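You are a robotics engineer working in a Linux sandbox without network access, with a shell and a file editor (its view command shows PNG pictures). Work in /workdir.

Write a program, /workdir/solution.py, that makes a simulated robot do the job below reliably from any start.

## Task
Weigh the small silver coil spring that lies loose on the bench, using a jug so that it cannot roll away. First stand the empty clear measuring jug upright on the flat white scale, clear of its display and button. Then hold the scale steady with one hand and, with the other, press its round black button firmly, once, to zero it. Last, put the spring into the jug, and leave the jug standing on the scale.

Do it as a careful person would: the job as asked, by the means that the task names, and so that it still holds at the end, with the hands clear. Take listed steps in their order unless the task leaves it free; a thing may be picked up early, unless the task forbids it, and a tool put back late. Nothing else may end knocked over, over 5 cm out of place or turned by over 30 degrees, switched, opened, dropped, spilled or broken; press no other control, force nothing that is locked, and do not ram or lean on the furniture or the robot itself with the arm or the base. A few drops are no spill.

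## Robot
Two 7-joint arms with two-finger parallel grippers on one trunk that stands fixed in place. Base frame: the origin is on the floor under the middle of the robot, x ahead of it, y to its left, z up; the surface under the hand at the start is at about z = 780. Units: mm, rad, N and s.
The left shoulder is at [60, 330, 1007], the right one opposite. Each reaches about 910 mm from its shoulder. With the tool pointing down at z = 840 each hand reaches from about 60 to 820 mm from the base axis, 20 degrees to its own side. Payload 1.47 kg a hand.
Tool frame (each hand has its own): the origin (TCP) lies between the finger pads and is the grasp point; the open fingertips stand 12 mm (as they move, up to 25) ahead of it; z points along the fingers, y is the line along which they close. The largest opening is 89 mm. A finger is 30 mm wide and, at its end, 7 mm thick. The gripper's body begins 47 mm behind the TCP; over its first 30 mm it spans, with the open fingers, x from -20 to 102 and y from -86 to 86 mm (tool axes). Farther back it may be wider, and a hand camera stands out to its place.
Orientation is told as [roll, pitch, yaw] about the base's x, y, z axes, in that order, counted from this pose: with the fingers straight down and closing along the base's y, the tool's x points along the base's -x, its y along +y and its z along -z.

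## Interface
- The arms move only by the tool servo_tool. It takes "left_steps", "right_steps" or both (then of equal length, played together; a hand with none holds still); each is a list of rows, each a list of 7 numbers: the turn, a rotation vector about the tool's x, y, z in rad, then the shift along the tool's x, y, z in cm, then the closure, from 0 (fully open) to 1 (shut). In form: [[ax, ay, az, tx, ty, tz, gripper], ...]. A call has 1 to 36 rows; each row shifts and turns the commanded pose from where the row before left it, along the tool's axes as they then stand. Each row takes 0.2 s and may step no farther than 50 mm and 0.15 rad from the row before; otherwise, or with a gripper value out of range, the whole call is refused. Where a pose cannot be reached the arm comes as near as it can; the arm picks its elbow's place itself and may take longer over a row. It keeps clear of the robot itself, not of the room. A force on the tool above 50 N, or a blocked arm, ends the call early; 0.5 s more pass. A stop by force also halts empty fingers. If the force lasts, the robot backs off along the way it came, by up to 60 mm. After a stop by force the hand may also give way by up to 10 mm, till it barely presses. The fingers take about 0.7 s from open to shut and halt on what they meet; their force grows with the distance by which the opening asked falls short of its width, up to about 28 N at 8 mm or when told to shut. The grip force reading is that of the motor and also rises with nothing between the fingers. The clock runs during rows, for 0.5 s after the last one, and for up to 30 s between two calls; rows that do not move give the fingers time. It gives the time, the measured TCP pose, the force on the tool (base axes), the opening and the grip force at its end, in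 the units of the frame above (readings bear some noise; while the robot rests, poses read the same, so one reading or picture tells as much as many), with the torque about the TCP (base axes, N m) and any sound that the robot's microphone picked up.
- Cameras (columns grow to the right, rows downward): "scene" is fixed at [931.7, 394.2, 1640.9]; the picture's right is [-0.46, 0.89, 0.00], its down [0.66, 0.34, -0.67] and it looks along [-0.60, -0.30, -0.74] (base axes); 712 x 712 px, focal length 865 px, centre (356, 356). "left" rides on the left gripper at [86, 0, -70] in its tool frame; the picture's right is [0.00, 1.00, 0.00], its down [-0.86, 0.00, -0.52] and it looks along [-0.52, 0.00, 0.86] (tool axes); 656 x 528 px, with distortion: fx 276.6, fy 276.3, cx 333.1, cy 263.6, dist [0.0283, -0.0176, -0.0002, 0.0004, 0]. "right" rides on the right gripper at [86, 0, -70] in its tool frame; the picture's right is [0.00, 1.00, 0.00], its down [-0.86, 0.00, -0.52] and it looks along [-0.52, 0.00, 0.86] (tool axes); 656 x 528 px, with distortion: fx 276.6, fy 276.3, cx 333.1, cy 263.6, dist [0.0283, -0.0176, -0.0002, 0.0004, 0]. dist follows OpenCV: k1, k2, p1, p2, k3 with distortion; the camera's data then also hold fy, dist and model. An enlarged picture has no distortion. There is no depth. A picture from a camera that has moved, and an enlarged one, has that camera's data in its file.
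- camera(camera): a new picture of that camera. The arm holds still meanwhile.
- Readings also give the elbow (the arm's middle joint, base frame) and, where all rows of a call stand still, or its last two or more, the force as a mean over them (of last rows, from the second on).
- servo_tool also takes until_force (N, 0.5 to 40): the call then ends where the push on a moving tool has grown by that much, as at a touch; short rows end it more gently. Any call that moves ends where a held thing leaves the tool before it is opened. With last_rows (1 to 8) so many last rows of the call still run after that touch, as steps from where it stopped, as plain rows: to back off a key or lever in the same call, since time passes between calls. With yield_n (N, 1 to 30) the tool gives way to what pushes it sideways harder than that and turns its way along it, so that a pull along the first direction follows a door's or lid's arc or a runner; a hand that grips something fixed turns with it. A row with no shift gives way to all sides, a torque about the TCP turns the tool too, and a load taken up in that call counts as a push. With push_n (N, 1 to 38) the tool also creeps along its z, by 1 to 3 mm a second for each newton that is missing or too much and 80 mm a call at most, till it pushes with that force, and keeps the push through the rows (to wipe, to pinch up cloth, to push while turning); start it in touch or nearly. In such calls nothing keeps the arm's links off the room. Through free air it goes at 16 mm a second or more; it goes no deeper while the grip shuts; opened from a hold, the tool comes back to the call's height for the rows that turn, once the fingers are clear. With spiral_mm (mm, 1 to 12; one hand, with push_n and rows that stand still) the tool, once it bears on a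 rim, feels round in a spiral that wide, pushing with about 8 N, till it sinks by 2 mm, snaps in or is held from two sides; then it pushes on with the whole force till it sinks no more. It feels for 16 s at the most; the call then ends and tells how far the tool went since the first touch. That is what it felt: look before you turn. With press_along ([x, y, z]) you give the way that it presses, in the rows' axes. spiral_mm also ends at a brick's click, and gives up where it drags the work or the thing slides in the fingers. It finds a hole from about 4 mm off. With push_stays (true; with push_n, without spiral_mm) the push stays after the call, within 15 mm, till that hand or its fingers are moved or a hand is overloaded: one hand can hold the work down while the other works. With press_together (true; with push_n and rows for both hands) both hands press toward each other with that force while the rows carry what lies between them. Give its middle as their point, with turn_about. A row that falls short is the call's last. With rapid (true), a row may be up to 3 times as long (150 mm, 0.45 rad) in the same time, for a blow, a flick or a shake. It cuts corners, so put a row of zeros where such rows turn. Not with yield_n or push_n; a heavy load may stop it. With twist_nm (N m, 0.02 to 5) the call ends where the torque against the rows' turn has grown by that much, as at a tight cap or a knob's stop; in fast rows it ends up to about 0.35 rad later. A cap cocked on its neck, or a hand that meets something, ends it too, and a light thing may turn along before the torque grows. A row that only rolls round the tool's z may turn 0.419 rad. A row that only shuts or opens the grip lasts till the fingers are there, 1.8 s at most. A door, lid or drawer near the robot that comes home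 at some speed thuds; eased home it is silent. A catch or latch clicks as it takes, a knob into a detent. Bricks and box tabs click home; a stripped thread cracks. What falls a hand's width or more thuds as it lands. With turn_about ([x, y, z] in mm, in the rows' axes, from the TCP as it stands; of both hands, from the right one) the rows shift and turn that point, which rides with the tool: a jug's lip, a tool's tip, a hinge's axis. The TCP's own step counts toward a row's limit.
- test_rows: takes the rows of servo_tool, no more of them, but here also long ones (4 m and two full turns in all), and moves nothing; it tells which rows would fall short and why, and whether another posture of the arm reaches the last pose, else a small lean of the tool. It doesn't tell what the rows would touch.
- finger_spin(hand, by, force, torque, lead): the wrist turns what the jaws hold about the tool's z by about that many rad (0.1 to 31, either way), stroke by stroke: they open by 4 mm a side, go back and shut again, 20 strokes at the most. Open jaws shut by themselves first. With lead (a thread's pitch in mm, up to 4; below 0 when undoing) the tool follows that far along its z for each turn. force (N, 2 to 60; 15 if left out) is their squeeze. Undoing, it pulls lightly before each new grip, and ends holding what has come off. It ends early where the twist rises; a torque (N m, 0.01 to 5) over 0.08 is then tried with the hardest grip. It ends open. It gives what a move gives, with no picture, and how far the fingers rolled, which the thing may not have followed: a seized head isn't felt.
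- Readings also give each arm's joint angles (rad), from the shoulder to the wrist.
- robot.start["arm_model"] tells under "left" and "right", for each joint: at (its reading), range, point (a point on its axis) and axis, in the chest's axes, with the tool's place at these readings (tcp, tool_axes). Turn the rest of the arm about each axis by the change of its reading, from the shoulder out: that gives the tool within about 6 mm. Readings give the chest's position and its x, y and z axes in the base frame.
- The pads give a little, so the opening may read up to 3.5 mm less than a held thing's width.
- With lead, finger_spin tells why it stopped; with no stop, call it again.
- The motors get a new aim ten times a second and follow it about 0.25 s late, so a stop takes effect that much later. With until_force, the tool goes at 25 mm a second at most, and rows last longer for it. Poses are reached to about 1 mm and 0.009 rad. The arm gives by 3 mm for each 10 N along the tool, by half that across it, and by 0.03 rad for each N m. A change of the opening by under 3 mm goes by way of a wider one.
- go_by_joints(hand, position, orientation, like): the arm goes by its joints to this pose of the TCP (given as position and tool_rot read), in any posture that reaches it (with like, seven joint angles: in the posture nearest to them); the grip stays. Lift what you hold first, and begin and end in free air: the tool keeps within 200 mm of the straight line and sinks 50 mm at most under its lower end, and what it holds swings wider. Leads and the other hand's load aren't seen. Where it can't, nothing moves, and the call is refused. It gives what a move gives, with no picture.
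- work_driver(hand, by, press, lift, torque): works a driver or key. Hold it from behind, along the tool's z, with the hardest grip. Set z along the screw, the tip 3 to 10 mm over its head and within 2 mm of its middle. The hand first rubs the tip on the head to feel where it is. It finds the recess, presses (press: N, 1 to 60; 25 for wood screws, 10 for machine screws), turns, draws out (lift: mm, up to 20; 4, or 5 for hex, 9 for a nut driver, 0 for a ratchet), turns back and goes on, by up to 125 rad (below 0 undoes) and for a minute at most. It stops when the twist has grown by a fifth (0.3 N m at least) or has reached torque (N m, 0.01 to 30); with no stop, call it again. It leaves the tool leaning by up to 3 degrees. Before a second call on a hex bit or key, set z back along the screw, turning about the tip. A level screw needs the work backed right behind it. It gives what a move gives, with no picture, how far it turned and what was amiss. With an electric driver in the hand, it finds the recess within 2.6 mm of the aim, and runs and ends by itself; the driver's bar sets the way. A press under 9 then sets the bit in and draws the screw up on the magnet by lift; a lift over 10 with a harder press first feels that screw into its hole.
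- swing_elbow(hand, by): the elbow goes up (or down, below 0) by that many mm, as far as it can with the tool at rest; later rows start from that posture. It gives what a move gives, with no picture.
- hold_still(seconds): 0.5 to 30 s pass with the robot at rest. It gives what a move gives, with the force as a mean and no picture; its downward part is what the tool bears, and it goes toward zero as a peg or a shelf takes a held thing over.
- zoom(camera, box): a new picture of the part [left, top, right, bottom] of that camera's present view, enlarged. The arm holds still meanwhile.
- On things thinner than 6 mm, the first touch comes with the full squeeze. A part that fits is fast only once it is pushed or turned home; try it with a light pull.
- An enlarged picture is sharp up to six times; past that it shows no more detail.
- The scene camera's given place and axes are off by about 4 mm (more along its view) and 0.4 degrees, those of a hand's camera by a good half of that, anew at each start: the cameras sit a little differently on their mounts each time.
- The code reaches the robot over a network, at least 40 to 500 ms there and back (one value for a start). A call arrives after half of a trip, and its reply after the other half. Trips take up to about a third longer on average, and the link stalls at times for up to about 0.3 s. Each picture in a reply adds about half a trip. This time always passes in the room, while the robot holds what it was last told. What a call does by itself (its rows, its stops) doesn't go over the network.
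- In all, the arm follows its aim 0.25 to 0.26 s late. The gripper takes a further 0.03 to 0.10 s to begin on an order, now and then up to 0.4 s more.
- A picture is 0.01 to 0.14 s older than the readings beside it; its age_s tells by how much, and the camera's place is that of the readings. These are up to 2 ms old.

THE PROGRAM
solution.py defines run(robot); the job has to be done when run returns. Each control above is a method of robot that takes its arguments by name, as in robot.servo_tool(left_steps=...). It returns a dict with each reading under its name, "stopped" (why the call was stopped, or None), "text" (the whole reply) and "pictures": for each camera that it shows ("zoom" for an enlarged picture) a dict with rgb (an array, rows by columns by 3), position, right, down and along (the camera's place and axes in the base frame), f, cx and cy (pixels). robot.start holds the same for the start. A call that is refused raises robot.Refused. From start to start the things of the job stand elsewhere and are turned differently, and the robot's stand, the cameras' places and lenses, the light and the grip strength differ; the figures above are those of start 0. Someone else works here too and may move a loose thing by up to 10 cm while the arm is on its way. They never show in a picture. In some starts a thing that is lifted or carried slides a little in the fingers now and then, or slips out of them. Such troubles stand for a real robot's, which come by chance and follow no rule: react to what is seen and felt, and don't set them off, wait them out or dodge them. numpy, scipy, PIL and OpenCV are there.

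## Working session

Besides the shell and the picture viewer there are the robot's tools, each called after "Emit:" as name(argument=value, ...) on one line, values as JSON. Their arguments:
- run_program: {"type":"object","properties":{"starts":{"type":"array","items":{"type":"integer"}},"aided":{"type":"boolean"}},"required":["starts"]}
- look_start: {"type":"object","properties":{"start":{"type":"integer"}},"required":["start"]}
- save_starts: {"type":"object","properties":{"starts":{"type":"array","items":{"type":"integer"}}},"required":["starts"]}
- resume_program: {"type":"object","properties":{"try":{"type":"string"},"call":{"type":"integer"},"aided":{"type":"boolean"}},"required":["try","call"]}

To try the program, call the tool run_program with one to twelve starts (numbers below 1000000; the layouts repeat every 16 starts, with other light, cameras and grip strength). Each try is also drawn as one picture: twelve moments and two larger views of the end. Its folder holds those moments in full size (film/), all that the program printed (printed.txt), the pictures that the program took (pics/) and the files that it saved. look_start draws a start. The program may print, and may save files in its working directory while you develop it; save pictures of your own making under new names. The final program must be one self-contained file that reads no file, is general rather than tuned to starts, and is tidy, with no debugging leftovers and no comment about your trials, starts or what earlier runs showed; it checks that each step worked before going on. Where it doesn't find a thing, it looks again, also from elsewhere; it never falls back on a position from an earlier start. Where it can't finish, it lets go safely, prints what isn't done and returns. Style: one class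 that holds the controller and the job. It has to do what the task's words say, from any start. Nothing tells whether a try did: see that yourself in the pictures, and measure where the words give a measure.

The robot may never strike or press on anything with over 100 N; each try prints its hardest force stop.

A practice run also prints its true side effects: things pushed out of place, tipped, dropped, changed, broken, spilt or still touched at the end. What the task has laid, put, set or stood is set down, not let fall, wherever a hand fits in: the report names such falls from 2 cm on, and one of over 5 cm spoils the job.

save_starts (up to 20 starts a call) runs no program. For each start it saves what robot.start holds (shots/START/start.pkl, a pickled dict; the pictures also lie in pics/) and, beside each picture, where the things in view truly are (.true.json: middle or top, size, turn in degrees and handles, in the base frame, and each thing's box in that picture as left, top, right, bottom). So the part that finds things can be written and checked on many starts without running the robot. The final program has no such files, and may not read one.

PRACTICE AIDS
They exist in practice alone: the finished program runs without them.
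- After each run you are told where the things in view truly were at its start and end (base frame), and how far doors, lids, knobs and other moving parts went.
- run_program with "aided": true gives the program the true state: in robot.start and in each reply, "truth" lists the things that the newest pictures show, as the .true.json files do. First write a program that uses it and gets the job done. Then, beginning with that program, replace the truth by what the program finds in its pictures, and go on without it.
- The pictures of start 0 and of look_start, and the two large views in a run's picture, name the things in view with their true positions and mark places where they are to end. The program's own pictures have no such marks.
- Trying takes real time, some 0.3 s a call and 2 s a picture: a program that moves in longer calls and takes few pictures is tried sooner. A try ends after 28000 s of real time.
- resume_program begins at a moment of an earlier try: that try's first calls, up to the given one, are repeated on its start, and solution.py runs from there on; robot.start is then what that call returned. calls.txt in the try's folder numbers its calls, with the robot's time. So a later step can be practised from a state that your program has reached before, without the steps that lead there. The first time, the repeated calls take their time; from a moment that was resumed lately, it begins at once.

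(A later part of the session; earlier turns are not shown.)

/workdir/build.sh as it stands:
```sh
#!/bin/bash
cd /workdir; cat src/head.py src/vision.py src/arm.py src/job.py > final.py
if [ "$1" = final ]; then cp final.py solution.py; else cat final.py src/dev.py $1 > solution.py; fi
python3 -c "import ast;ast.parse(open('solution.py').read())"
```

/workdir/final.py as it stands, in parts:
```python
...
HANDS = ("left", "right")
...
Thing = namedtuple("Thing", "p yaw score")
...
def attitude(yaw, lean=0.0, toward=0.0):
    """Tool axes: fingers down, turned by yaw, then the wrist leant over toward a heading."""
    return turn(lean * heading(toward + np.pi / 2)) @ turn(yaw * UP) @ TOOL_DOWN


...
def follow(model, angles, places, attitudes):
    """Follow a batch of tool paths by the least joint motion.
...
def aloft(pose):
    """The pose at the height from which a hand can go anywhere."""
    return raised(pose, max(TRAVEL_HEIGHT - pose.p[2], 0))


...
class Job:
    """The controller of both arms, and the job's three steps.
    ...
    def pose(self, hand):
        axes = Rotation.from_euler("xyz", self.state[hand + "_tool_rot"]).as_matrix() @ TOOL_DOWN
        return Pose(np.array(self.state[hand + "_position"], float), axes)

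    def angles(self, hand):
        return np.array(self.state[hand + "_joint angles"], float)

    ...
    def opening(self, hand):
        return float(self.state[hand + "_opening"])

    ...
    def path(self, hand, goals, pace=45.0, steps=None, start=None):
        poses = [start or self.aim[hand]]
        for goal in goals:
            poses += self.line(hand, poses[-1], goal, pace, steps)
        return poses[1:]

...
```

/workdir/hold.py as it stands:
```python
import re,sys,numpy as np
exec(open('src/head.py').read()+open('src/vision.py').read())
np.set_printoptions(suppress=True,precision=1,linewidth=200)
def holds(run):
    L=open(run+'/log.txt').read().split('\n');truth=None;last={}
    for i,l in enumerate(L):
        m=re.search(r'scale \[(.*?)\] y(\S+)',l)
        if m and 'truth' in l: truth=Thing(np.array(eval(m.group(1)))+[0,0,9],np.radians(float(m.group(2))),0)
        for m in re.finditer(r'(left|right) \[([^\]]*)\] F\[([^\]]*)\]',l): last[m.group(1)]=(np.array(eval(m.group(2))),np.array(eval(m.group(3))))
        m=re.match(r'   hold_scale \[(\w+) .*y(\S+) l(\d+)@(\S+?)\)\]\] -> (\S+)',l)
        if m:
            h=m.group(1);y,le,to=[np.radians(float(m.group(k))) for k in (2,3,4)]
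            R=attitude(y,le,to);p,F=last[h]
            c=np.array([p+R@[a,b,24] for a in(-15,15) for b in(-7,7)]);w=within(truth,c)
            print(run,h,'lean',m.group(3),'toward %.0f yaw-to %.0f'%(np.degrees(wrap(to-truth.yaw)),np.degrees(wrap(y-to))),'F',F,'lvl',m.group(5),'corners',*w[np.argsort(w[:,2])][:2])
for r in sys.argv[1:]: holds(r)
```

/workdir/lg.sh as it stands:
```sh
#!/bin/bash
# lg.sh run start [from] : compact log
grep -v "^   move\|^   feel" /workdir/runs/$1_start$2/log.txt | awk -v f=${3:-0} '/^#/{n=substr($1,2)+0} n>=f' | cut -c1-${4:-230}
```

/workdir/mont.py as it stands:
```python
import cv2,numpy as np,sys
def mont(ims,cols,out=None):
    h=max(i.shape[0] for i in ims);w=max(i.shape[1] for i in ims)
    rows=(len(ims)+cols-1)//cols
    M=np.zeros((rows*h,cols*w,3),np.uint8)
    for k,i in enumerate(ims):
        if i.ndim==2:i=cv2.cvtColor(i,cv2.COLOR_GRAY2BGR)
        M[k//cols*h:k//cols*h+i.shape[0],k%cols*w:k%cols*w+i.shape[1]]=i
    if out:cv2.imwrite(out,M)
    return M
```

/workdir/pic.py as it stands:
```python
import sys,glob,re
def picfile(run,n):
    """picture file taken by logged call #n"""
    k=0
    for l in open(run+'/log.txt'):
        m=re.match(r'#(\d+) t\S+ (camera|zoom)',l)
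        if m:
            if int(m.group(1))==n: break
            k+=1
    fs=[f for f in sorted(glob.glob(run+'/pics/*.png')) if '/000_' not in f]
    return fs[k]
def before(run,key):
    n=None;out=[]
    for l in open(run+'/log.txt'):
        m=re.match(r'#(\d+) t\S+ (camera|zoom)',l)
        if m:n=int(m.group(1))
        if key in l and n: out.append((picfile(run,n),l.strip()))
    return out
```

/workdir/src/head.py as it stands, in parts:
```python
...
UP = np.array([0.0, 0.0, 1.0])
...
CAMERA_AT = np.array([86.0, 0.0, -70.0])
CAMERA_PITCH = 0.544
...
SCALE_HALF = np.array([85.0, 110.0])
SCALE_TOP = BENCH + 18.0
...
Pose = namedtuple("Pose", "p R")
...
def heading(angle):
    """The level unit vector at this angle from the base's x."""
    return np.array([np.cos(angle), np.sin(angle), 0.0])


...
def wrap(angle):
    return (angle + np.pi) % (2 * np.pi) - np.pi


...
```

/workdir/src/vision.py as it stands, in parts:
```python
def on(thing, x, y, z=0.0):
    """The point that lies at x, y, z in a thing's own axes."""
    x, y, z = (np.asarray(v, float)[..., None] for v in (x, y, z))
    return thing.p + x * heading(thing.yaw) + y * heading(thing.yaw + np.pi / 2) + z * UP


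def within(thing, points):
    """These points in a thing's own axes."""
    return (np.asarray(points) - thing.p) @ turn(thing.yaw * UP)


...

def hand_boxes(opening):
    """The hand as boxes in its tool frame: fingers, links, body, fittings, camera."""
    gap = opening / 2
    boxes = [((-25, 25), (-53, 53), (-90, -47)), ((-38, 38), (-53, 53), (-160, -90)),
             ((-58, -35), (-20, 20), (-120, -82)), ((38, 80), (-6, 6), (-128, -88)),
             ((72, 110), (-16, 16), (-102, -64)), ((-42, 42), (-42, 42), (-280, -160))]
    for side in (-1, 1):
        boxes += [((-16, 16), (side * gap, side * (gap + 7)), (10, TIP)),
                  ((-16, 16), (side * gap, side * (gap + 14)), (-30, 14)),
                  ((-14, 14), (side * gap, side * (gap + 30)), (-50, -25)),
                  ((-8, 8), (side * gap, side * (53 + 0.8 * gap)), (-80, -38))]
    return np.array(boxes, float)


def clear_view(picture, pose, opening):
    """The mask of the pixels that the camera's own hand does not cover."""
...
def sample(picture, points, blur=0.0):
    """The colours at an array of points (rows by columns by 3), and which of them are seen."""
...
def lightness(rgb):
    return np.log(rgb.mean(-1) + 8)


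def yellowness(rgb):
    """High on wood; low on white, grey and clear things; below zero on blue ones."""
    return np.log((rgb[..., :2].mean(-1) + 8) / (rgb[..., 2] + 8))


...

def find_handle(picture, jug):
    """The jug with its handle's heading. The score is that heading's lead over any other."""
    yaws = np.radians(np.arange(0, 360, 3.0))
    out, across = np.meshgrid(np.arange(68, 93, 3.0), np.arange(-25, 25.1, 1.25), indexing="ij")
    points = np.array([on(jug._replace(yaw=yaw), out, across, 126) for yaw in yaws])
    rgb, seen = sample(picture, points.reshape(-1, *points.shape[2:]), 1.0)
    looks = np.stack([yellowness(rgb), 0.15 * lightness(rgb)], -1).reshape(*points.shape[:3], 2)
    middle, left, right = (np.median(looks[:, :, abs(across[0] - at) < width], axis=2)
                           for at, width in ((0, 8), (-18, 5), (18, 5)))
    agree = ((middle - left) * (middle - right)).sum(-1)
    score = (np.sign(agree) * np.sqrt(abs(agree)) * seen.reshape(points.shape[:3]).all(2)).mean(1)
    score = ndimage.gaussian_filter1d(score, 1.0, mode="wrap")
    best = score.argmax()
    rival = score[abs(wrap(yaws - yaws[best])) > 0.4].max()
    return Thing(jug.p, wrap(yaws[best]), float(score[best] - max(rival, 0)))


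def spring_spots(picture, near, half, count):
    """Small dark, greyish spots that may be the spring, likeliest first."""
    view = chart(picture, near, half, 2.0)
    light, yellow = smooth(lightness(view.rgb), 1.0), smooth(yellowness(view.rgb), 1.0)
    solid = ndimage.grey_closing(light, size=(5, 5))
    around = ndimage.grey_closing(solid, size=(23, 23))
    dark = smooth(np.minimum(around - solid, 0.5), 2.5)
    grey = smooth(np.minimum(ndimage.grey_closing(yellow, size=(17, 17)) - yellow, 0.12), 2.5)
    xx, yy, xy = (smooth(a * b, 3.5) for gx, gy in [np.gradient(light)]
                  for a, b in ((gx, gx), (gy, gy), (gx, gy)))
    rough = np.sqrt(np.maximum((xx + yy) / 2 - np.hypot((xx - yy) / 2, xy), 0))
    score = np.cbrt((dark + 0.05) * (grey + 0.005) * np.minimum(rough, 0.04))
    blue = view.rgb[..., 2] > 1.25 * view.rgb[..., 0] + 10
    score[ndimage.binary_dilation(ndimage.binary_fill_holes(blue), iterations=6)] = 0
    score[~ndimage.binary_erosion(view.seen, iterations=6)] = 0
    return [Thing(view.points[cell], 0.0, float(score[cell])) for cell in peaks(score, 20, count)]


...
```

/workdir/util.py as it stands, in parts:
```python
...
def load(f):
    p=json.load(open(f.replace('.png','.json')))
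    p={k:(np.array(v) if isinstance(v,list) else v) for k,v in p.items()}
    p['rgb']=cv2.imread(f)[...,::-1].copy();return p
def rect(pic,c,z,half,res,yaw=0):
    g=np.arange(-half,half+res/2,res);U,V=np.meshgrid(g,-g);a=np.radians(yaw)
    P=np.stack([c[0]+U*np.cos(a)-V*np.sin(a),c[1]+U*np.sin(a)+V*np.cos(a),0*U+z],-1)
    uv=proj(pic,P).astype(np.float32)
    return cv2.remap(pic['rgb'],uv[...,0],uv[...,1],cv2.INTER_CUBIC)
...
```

```bash
cd /workdir && cat >> src/dev.py <<'E'
_init=Job.__init__
def _i(self,robot):
    if 'left' not in robot.start.get('pictures',{}) or 'right' not in robot.start['pictures'] or robot.start.get('time'):
        class W:
            def __getattr__(s,k): return getattr(robot,k)
        w=W(); st=dict(robot.start)
        if 'left_position' not in st: st.update(robot.hold_still(seconds=0.5))
        st['pictures']={h:robot.camera(camera=h)['pictures'][h] for h in HANDS}
        w.start=st; _init(self,w)
        for h in HANDS:
            o=self.opening(h); self.closure[h]=1.0 if st[h+'_grip_force']>8 else 1-o/89
        return
    _init(self,robot)
Job.__init__=_i
E
./build.sh src/probe1.py
```

```text
(no output)
```

Emit:
resume_program(try="runs/011_start1", call=43, aided=true)

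```text
start 1: the program ran to its end; ended at 202 s after 118 calls; force stops 0; side effects: none; picture: runs/013_start1/film.png
truly, at the start (base frame, mm): measuring jug middle [432.0, 341.0, 852.0], turned 17.0 degrees; parts scale pan top [506.0, 68.0, 798.0], turned -161.0 degrees; parts scale middle [500.0, 85.0, 789.0], turned -161.0 degrees; parts scale tare button middle [420.0, 149.0, 799.0], slid to -0.0 (shut 0.0, open 2.0); coil spring middle [595.0, -290.0, 791.0], turned -144.0 degrees
truly, at the end (base frame, mm): measuring jug middle [522.0, 72.0, 870.0], turned 5.0 degrees; parts scale pan top [506.0, 68.0, 798.0], turned -161.0 degrees; parts scale middle [500.0, 85.0, 789.0], turned -161.0 degrees; parts scale tare button middle [420.0, 149.0, 799.0], slid to -0.0 (shut 0.0, open 2.0); coil spring middle [595.0, -290.0, 791.0], turned -144.0 degrees; thread tape spool middle [500.0, -225.0, 787.0], turned -90.0 degrees; sink sprayer middle [898.0, -2.0, 801.0], turned -90.0 degrees; tag string middle [871.0, 29.0, 977.0]; rubber gasket middle [899.0, -75.0, 785.0], turned -90.0 degrees; inner red case latch middle [742.0, 375.0, 864.0], turned to 0.0 degrees (shut 0.0, open 110.0); lot tag middle [936.0, -7.0, 953.0], its own corners [[866.0, 4.0, 952.0], [965.0, -71.0, 955.0], [1006.0, -17.0, 953.0], [907.0, 58.0, 951.0]], 100% lying open; carton end flap middle [893.0, 67.0, 1030.0], turned to -0.1 degrees (shut -70.0, open 40.0); carton bottom flap middle [911.0, 98.0, 989.0], turned to 0.1 degrees (shut -100.0, open 30.0); sink drain middle [947.0, 86.0, 832.0], turned -90.0 degrees
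truly, parts that move: parts scale tare button slides from 0 (shut) to 2 (open) mm: -0 at the start, -0 to -0 on the way, -0 at the end; carton end flap turns from -70 (shut) to 40 (open) degrees: -0.1 at the start, -0.1 to -0.1 on the way, -0.1 at the end; carton bottom flap turns from -100 (shut) to 30 (open) degrees: 0.1 at the start, 0.1 to 0.1 on the way, 0.1 at the end; inner red case latch turns from 0 (shut) to 110 (open) degrees: 0 at the start, 0 to 0 on the way, 0 at the end; carton top flap turns from -60 (shut) to 65 (open) degrees: 0 at the start, 0 to 0 on the way, 0 at the end
-50 106 35 [-49.82 107.33   0.04] [-3.6 -1.1  7.6] []
-50 103 35 [-50.11 103.69   0.04] [-4.  -2.7  9.5] []
-50 100 35 [-49.44 101.06   0.14] [-3.8 -2.   8.9] []
-50 97 35 [-50.37  97.15  -0.06] [-3.1 -2.6  8.6] []
-50 94 35 [-50.77  94.94   0.04] [-2.3 -0.4  7.9] []
-50 91 35 [-50.19  92.24   0.24] [-2.3 -2.7  8.2] []
0 100 35 [-0.15 99.82  0.14] [-3.3 -2.3  7.9] []
0 97 35 [-0.01 98.39  0.14] [-3.3 -0.8  7.6] []
50 100 35 [ 49.28 100.59   0.04] [-3.4 -2.2  9. ] []
50 97 35 [49.95 98.44 -0.06] [-2.2 -2.7  8.5] []
50 94 35 [50.33 94.39  0.14] [-3.2 -1.4  8.5] []
0 112 35 [  0.12 113.63  -1.86] [-2.9 -4.1  8. ] [([500.0, 85.0, 789.0], -161.0)]
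0 118 35 [ -1.12 118.64  -5.66] [-1.1 -1.5  7.6] [([500.0, 85.0, 789.0], -161.0)]
0 124 35 [ -0.67 124.53 -10.36] [-3.7 -4.   8.7] [([500.0, 85.0, 789.0], -161.0)]
0 118 22 [  0.   118.04  -3.01] [-4.1 -2.2  9.8] [([500.0, 85.0, 789.0], -161.0)]
0 124 22 [ -0.16 125.25  -6.02] [-3.8 -3.5  9.8] [([500.0, 85.0, 789.0], -161.0)]
[ WARN:0@283.105] global loadsave.cpp:1063 imwrite_ Unsupported depth image for selected encoder is fallbacked to CV_8U.
```

View /workdir/runs/013_start1/disp.png

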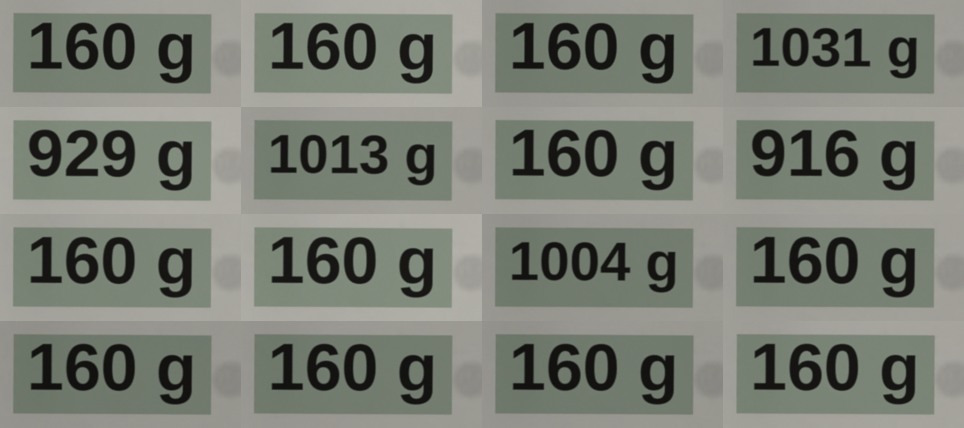

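```bash
cd /workdir
./lg.sh 011 2 0 | grep -v "find_button" | awk '/plan_pick/{f=1} f' | head -24 | cut -c1-200; echo ...; ./lg.sh 011 2 0 | grep -B8 "no longer" | head -12|cut -c1-200; echo; ./lg.sh 011 5 0 | grep -v find_button | head -34 | cut -c1-200; grep -h "find_handle" runs/011_start*/log.txt | awk '{print $NF}' | tr '\n' ' '
```

```text
   plan_pick [T([ 625.  -326.5  791. ] 164 s0.49)] -> [right 1 0.00] 0.1s
#47 t93.6 servo_tool  left [382.5, 450.5, 1155.4] F[-0.2, 0.2, 1.1] o89.0
#48 t99.8 servo_tool  right [625.0, -326.0, 1019.1] F[-0.2, -0.4, -1.0] o45.6
#49 tNone zoom right
      truth ing jug [514.0, 83.0, 870.0] y65.0 t0; s scale [519.0, 63.0, 789.0] y52.0 t0;  spring [635.0, -329.0, 791.0] y164.0 t17;
      find_spring T([ 627.5 -326.   791. ] 168 s0.62)
#50 t102.2 servo_tool  right [627.5, -325.0, 895.7] F[1.1, 0.8, 0.2] o45.6
#51 tNone zoom right
      truth ing jug [514.0, 83.0, 870.0] y65.0 t0; s scale [519.0, 63.0, 789.0] y52.0 t0;  spring [635.0, -329.0, 791.0] y164.0 t17;
      find_spring T([ 625.5 -326.   791. ] 168 s0.39)
#52 t104.4 servo_tool  right [625.5, -325.3, 840.0] F[-0.2, 0.4, -0.1] o45.6
#53 t106.9 servo_tool  right [624.3, -325.1, 805.8] F[-0.5, -0.3, -0.4] o45.6
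#54 t108.2 servo_tool  right [624.4, -325.6, 806.0] F[0.3, 0.5, 0.0] o22.3
#55 t110.1 servo_tool  right [625.4, -325.3, 896.0] F[0.6, 0.2, -0.8] o22.3
   costs reach into the jug [inf inf inf]
!! put_spring RuntimeError('there is no free way to reach into the jug')
#56 t115.9 servo_tool  right [625.4, -326.3, 805.5] F[-0.1, 0.1, 0.5] o21.8 stopped in row 25 (right hand): the force on the tool changed by as much as was asked; the commanded pose now lies on the ro
#57 t117.0 servo_tool  right [625.4, -326.3, 805.5] F[-0.4, -0.5, 0.4] o42.0
#58 t118.8 servo_tool  right [625.1, -325.5, 865.9] F[0.1, 0.4, 0.2] o42.0
#59 t121.5 servo_tool  right [625.5, -325.4, 1020.9] F[0.2, 0.1, 0.2] o42.0
#60 t127.7 servo_tool  left [381.5, 260.2, 1156.4] F[0.3, 0.5, -0.4] o89.0 right [383.0, -257.8, 1155.7] F[0.6, -0.2, 0.2] o88.5
#61 tNone camera left
      truth ing jug [514.0, 83.0, 870.0] y65.0 t0; s scale [519.0, 63.0, 789.0] y52.0 t0;  spring [636.0, -329.0, 791.0] y169.0 t25;
#62 tNone camera right
...
#158 t316.4 servo_tool  right [644.2, -315.4, 1019.2] F[0.1, -0.1, 0.9] o46.1
#159 tNone zoom right
      truth ing jug [514.0, 83.0, 870.0] y65.0 t0; s scale [519.0, 63.0, 789.0] y52.0 t0;  spring [643.0, -317.0, 791.0] y171.0 t17;
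      find_spring T([ 646.5 -316.   791. ] 168 s0.59)
#160 t318.8 servo_tool  right [644.8, -316.4, 895.5] F[0.8, 0.4, -0.5] o46.1
#161 tNone zoom right
      truth ing jug [514.0, 83.0, 870.0] y65.0 t0; s scale [519.0, 63.0, 789.0] y52.0 t0;  spring [643.0, -317.0, 791.0] y171.0 t17;
      find_spring None
!! put_spring RuntimeError('the spring is no longer where it was')

#1 t5.9 servo_tool  left [382.9, 260.9, 1155.0] F[-0.5, -0.4, -0.5] o88.9 right [383.0, -260.1, 1155.2] F[0.3, -0.5, 0.2] o88.6
#2 tNone camera left
      truth ing jug [601.0, 414.0, 852.0] y90.0 t0; s scale [567.0, 179.0, 789.0] y-128.0 t0;  spring [368.0, 154.0, 791.0] y-26.0 t17;
#3 tNone camera right
      truth ing jug [601.0, 414.0, 852.0] y90.0 t0; s scale [567.0, 179.0, 789.0] y-128.0 t0;  spring [368.0, 154.0, 791.0] y-26.0 t17;
      find_scale T([569.3 181.2 798. ] -128 s1.00)
      find_scale T([569.1 177.2 798. ] -128 s1.00)
      find_rings [T([603. 403. 781.] 0 s0.78)]
      find_rings [T([271. 178. 799.] 0 s0.32)]
      find_rings [T([652. 297. 781.] 0 s0.38)]
      find_rings [T([643. 278. 799.] 0 s0.34)]
#4 t13.3 servo_tool  right [381.8, -452.3, 1154.2] F[0.2, -0.1, -0.4] o88.6
#5 t15.9 servo_tool  left [545.9, 401.7, 1073.5] F[-0.2, 0.2, -0.5] o88.9
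#6 tNone zoom left
      truth ing jug [601.0, 414.0, 852.0] y90.0 t0; s scale [567.0, 179.0, 789.0] y-128.0 t0;  spring [368.0, 154.0, 791.0] y-26.0 t17;
      find_rings [T([652. 272. 799.] 0 s0.28)]
      find_rings [T([602. 402. 781.] 0 s0.87)]
      find_handle T([602. 402. 780.] 90 s0.07)
   costs hold the scale and press its button [1.32 1.5 ]
   plan_zeroing [T([583.5 170.1 798. ] 0 s0.00)] -> [right [P([ 619.   -7. 1020.] y92 l35@-88) P([619.  -7. 949.] y92 l35@-88) P([616.  79. 826.] y92 l35@-88)] [P([ 429.  198. 1020.] y80 l15@-190) P([
   costs carry the jug to the scale [0.55  inf]
   plan_carry [] -> [left T([583.5 170.1 798. ] 52 s0.00) 1.57 -1] 1.2s
#7 t22.2 servo_tool  left [545.8, 401.9, 979.4] F[0.7, 1.1, 0.3] o41.7
#8 tNone zoom left
      truth ing jug [601.0, 414.0, 852.0] y90.0 t0; s scale [567.0, 179.0, 789.0] y-128.0 t0;  spring [368.0, 154.0, 791.0] y-26.0 t17;
      find_rings [T([602. 401. 781.] 0 s0.79)]
#9 t24.1 servo_tool  left [546.2, 401.8, 957.5] F[0.2, 0.7, 0.1] o41.7
#10 t25.6 servo_tool  left [546.8, 401.8, 950.9] F[-0.5, -1.0, 0.2] o41.7 stopped in row 3 (left hand): the force on the tool changed by as much as was asked; the commanded pose now lies on the row's 
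!! place_jug RuntimeError("a finger met the jug's rim")
#11 t27.6 servo_tool  left [539.2, 400.4, 1020.3] F[0.1, 0.1, -0.1] o41.7
#12 t32.2 servo_tool  left [383.1, 259.9, 1154.9] F[0.6, 0.2, -0.2] o88.8 right [382.1, -258.9, 1154.8] F[-0.2, 0.4, 0.4] o88.6
#13 tNone camera left
      truth ing jug [571.0, 465.0, 852.0] y93.0 t0; s scale [567.0, 179.0, 789.0] y-128.0 t0;  spring [368.0, 154.0, 791.0] y-26.0 t17;
#14 tNone camera right
s0.04) s0.04) s0.02) s0.02) s0.01) s0.01) s0.00) s0.00) s0.02) s0.02) s0.08) s0.01) s0.00) s0.00) s0.01) s0.02) s0.01) s0.01) s0.02) s0.00) s0.00) s0.02) s0.01) s0.00) s0.02) s0.01) s0.00) s0.00) s0.03) s0.00) s0.08) s0.00) s0.00) s0.05) s0.24) s0.07) s0.08) s0.07) s0.07) s0.07) s0.07) s0.01) s0.01) s0.00) s0.01) s0.04) s0.00) s0.01) s0.02) s0.05) s0.05) s0.07) s0.02) s0.01) s0.08) s0.03) s0.05) s0.07) s0.06) s0.00) s0.01) 
```

```bash
cd /workdir && python3 - <<'E'
from pic import *;from util import *
import re
ims=[]
for s in range(1,9):
    run='runs/011_start%d'%s
    b=[x for x in before(run,'find_handle') if '798.' in x[1]]
    f,l=b[0]; p=load(f); c=[float(v) for v in re.search(r'\[(.*?)\]',l).group(1).split()]
    im=bgr(rect(p,c,798+126,130,0.7)); cv2.putText(im,l.split(']')[1],(5,15),0,.5,(0,0,255),1); ims.append(im)
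mont(ims,4,'m.png')
E
cat > src/probe1.py <<'E'

def run(robot):
    j=Job(robot)
    j.jug=Thing(np.array([506,72.,798]),1.1,1);hand='right'
    print(j.angles(hand),j.models[hand]['range'].T)
    attitudes = [attitude(yaw) for yaw in np.arange(12) * np.pi / 6]
    routes = [[aloft(inside), inside] for inside in map(j.inside_jug, attitudes)]
    paths = [j.path(hand, route, steps=7) for route in routes]
    places, attitudes = (np.array([[pose[k] for pose in path] for path in paths]) for k in (0, 1))
    trace, miss = follow(j.models[hand], j.angles(hand), places, attitudes)
    print(miss);print(trace[:,6]);print(trace[5])
E
./build.sh src/probe1.py
```

```text
(no output)
```

View /workdir/m.png

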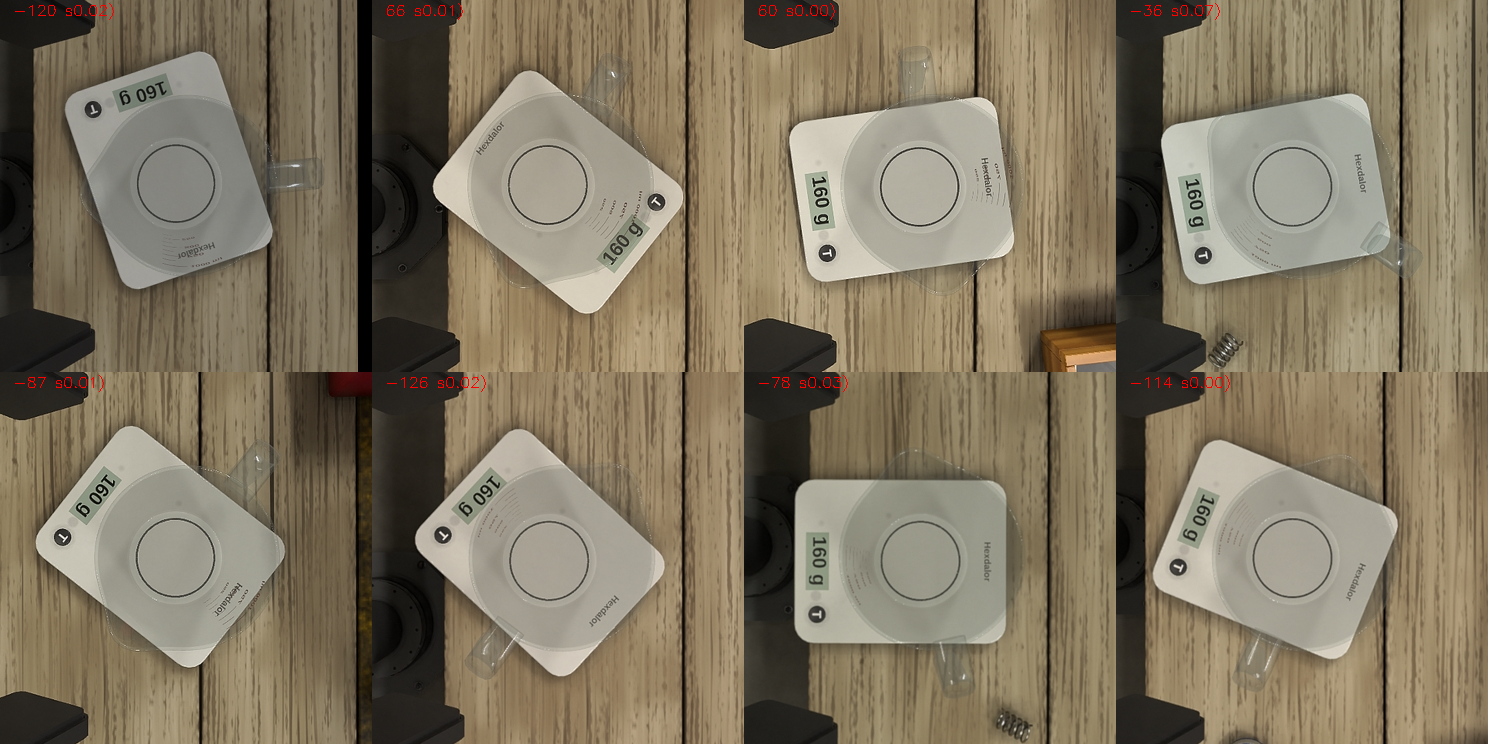

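Emit:
resume_program(try="runs/011_start2", call=55)

```text
start 2: the program ran to its end; ended at 111 s after 2 calls; force stops 0; side effects: spring is still touched; picture: runs/014_start2/film.png
truly, at the start (base frame, mm): measuring jug middle [600.0, 339.0, 852.0], turned 106.0 degrees; parts scale pan top [505.0, 74.0, 798.0], turned 52.0 degrees; parts scale middle [519.0, 63.0, 789.0], turned 52.0 degrees; parts scale tare button middle [621.0, 53.0, 799.0], slid to -0.0 (shut 0.0, open 2.0); coil spring middle [635.0, -329.0, 791.0], turned 164.0 degrees
truly, at the end (base frame, mm): measuring jug middle [514.0, 83.0, 870.0], turned 65.0 degrees; parts scale pan top [505.0, 74.0, 798.0], turned 52.0 degrees; parts scale middle [519.0, 63.0, 789.0], turned 52.0 degrees; parts scale tare button middle [621.0, 53.0, 799.0], slid to -0.0 (shut 0.0, open 2.0); coil spring middle [636.0, -328.0, 881.0], turned 169.0 degrees; thread tape spool middle [550.0, -245.0, 787.0], turned -90.0 degrees; bit case latch middle [742.0, -511.0, 825.0], turned to -0.0 degrees (shut 0.0, open 100.0); grinding point middle [915.0, -398.0, 813.0], turned -84.0 degrees; bit case lid middle [864.0, -497.0, 835.0], turned to -0.0 degrees (shut 0.0, open 100.0); grinding point middle [917.0, -416.0, 813.0], turned -84.0 degrees; wooden bit case middle [860.0, -498.0, 804.0], turned -84.0 degrees; grinding point middle [919.0, -434.0, 813.0], turned -84.0 degrees; grinding point middle [924.0, -472.0, 813.0], turned -84.0 degrees; grinding point middle [926.0, -489.0, 813.0], turned -84.0 degrees; grinding point middle [928.0, -507.0, 813.0], turned -84.0 degrees
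truly, parts that move: parts scale tare button slides from 0 (shut) to 2 (open) mm: -0 at the start, -0 to -0 on the way, -0 at the end; inner red case latch turns from 0 (shut) to 110 (open) degrees: 0 at the start, 0 to 0 on the way, 0 at the end; outer red case latch turns from 0 (shut) to 110 (open) degrees: 0 at the start, 0 to 0 on the way, 0 at the end; red case lid turns from 0 (shut) to 100 (open) degrees: -0 at the start, -0 to -0 on the way, -0 at the end; bit case latch turns from 0 (shut) to 100 (open) degrees: -0 at the start, -0 to -0 on the way, -0 at the end; bit case lid turns from 0 (shut) to 100 (open) degrees: -0 at the start, -0 to -0 on the way, -0 at the end
[ 2.24 -0.75 -1.95  1.7  -0.74  1.22 -2.46] [[-3.05 -2.02 -3.05 -0.05 -3.05 -1.66 -3.05]
 [ 3.05  2.06  3.05  3.16  3.05  3.11  3.05]]
[ 58.72  48.95 160.04 154.62 150.15 147.61 135.18 119.47 102.43  87.42  78.66  68.91]
[[ 3.05 -0.74 -1.93  1.27 -0.69  1.56 -2.04]
 [ 3.05 -0.78 -1.87  1.26 -0.74  1.59 -2.54]
 [ 3.05 -0.45 -2.37  1.42 -0.31  1.39  3.03]
 [ 3.05 -0.47 -2.34  1.4  -0.33  1.4   2.52]
 [ 3.05 -0.49 -2.31  1.39 -0.36  1.41  2.01]
 [ 3.05 -0.51 -2.28  1.37 -0.39  1.42  1.5 ]
 [ 3.05 -0.54 -2.25  1.36 -0.41  1.44  0.98]
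 [ 3.05 -0.56 -2.21  1.34 -0.45  1.45  0.47]
 [ 3.05 -0.6  -2.16  1.32 -0.49  1.47 -0.03]
 [ 3.05 -0.64 -2.09  1.3  -0.54  1.49 -0.53]
 [ 3.05 -0.67 -2.04  1.29 -0.59  1.51 -1.03]
 [ 3.05 -0.7  -1.99  1.28 -0.63  1.54 -1.54]]
[[ 2.34 -0.6  -2.02  1.76 -0.58  1.17 -1.94]
 [ 2.49 -0.47 -2.11  1.78 -0.44  1.15 -1.43]
 [ 2.68 -0.39 -2.22  1.76 -0.34  1.16 -0.89]
 [ 2.88 -0.36 -2.33  1.7  -0.28  1.2  -0.33]
 [ 3.05 -0.37 -2.42  1.61 -0.25  1.26  0.25]
 [ 3.05 -0.42 -2.37  1.51 -0.3   1.33  0.86]
 [ 3.05 -0.51 -2.28  1.37 -0.39  1.42  1.5 ]
 [ 3.05 -0.61 -2.15  1.36 -0.5   1.43  1.55]
 [ 3.05 -0.67 -2.08  1.38 -0.58  1.42  1.59]
 [ 3.05 -0.71 -2.04  1.4  -0.63  1.41  1.62]
 [ 3.05 -0.74 -2.01  1.43 -0.67  1.39  1.64]
 [ 3.05 -0.77 -2.    1.46 -0.71  1.36  1.66]
 [ 3.05 -0.8  -1.99  1.48 -0.74  1.34  1.68]
 [ 3.05 -0.82 -1.99  1.5  -0.76  1.32  1.69]]
```

```bash
cd /workdir && python3 - <<'E'
s=open('src/vision.py').read()
a=s.index("def find_handle(");b=s.index("def spring_spots(")
s=s[:a]+'''def find_handle(picture, jug, scale):
    """The jug with its handle's heading. The score is that heading's lead over any other."""
    yaws = np.radians(np.arange(0, 360, 3.0))
    out, across = np.meshgrid(np.arange(68, 97, 3.0), np.arange(-25, 25.1, 1.25), indexing="ij")
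    points = np.array([on(jug._replace(yaw=yaw), out, across, 126) for yaw in yaws])
    rgb, seen = sample(picture, points.reshape(-1, *points.shape[2:]), 1.0)
    looks = np.stack([yellowness(rgb), 0.15 * lightness(rgb)], -1).reshape(*points.shape[:3], 2)
    middle, left, right = (np.median(looks[:, :, abs(across[0] - at) < width], axis=2)
                           for at, width in ((0, 8), (-18, 5), (18, 5)))
    agree = ((middle - left) * (middle - right)).sum(-1)
    behind = within(scale, behind_on_level(picture, points[:, :, 6:-6], SCALE_TOP))
    on_scale = (abs(behind[..., :2]) < SCALE_HALF + 2).all(-1).any(-1)
    use = seen.reshape(points.shape[:3]).all(2) & ~on_scale
    score = (np.sign(agree) * np.sqrt(abs(agree)) * use).sum(1) / np.maximum(use.sum(1), 5)
    score = ndimage.gaussian_filter1d(score, 1.0, mode="wrap")
    best = score.argmax()
    rival = score[abs(wrap(yaws - yaws[best])) > 0.4].max()
    return Thing(jug.p, wrap(yaws[best]), float(score[best] - max(rival, 0)))


'''+s[b:]
s=s.replace('''def hand_boxes(''','''def behind_on_level(picture, points, level):
    """Where the camera's rays through these points meet a level plane."""
    rays = points - picture["position"]
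    return picture["position"] + rays * (level - picture["position"][2]) / rays[..., 2:]


def hand_boxes(''')
open('src/vision.py','w').write(s)
E
cat > rl.py <<'E'
"""pictures of logged runs with the truth beside them"""
import re,glob
exec(open('src/head.py').read()+open('src/vision.py').read())
from util import load,bgr,mont,rect
np.set_printoptions(suppress=True,precision=1,linewidth=200)
def prep(p,op=89):
    d,a,r=p['down'],p['along'],p['right']
    return p
def shots(run):
    fs=[f for f in sorted(glob.glob(run+'/pics/*.png')) if '/000_' not in f];k=-1;out=[];T={};op={'left':89,'right':89}
    for l in open(run+'/log.txt'):
        for m in re.finditer(r'(left|right) \[[^\]]*\] F\[[^\]]*\] o(\S+)',l): op[m.group(1)]=float(m.group(2))
        m=re.match(r'#(\d+) t\S+ (camera|zoom) (\w+)',l)
        if m: k+=1;out.append(dict(n=int(m.group(1)),file=fs[k],hand=m.group(3),op=op.get(m.group(3)),lines=[],T=dict(T),run=run))
        elif l.startswith('      truth'):
            for m in re.finditer(r'(jug|scale|spring) \[(.*?)\] y(\S+) t(\d+)',l):
                p=np.array(eval(m.group(2)));y=np.radians(float(m.group(3)))
                if m.group(1)=='jug':p=p-13.5*heading(y)-72*UP
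                if m.group(1)=='scale':p=p+9*UP
                T[m.group(1)]=Thing(p,y,float(m.group(4)))
            out[-1]['T']=dict(T)
        elif l.startswith('      ') and out: out[-1]['lines'].append(l.strip())
    return out
def pic(s):
    p=load(s['file']);w=load(s['run']+'/pics/000_%s.png'%s['hand'])
    if 'zoom' in s['file']:
        p['clear']=np.ones(p['rgb'].shape[:2],np.uint8);p['dist']=None
    else:
        d,a,r=p['down'],p['along'],p['right'];c,n=np.cos(CAMERA_PITCH),np.sin(CAMERA_PITCH)
        R=np.stack([-c*d-n*a,r,-n*d+c*a],1);p['clear']=clear_view(p,Pose(p['position']-R@CAMERA_AT,R),s['op'])
    return p
def said(s,name):
    for l in s['lines']:
        m=re.match(name+r' \[?T\(\[(.*?)\] (\S+) s(\S+?)\)',l)
        if m: return Thing(np.array([float(v) for v in m.group(1).split()]),np.radians(float(m.group(2))),float(m.group(3)))
E
cat > t6.py <<'E'
exec(open('rl.py').read())
for run in sorted(glob.glob('runs/01[01]_start*')):
    o=[]
    for s in shots(run):
        h=said(s,'find_handle')
        if h:
            r=find_handle(pic(s),h,s['T']['scale']);o.append('%s%.0f/%.3f'%('S' if h.p[2]>790 else 'b',np.degrees(wrap(r.yaw-s['T']['jug'].yaw)),r.score))
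    print(run,*o[:9])
E
python3 t6.py
```

```text
runs/010_start0 b3/0.072 S-0/0.074 S-0/0.067 S-0/0.061
runs/011_start1 b1/0.049 b0/0.066 S1/0.055 S1/0.053 S1/0.054 S1/0.056 S-134/0.021 S1/0.020 S1/0.054
runs/011_start2 b-1/0.076 S1/0.068 S1/0.072 S1/0.073 S133/0.007 S1/0.036 S1/0.073 S1/0.073 S169/0.005
runs/011_start3 b1/0.077 S-1/0.015 S2/0.014
runs/011_start4 b1/0.044 b-1/0.266 S-1/0.060 S-1/0.063 S-1/0.058 S-1/0.064
runs/011_start5 b0/0.073 b0/0.069 S2/0.040 S-1/0.039 S-1/0.037 S-178/0.025 S-1/0.046 S-1/0.041 S-1/0.036
runs/011_start6 b1/0.067 S0/0.094 S0/0.092
runs/011_start7 b0/0.077 S-1/0.052 S-1/0.051
runs/011_start8 b-1/0.063 b-0/0.055 S0/0.044 S0/0.045
```

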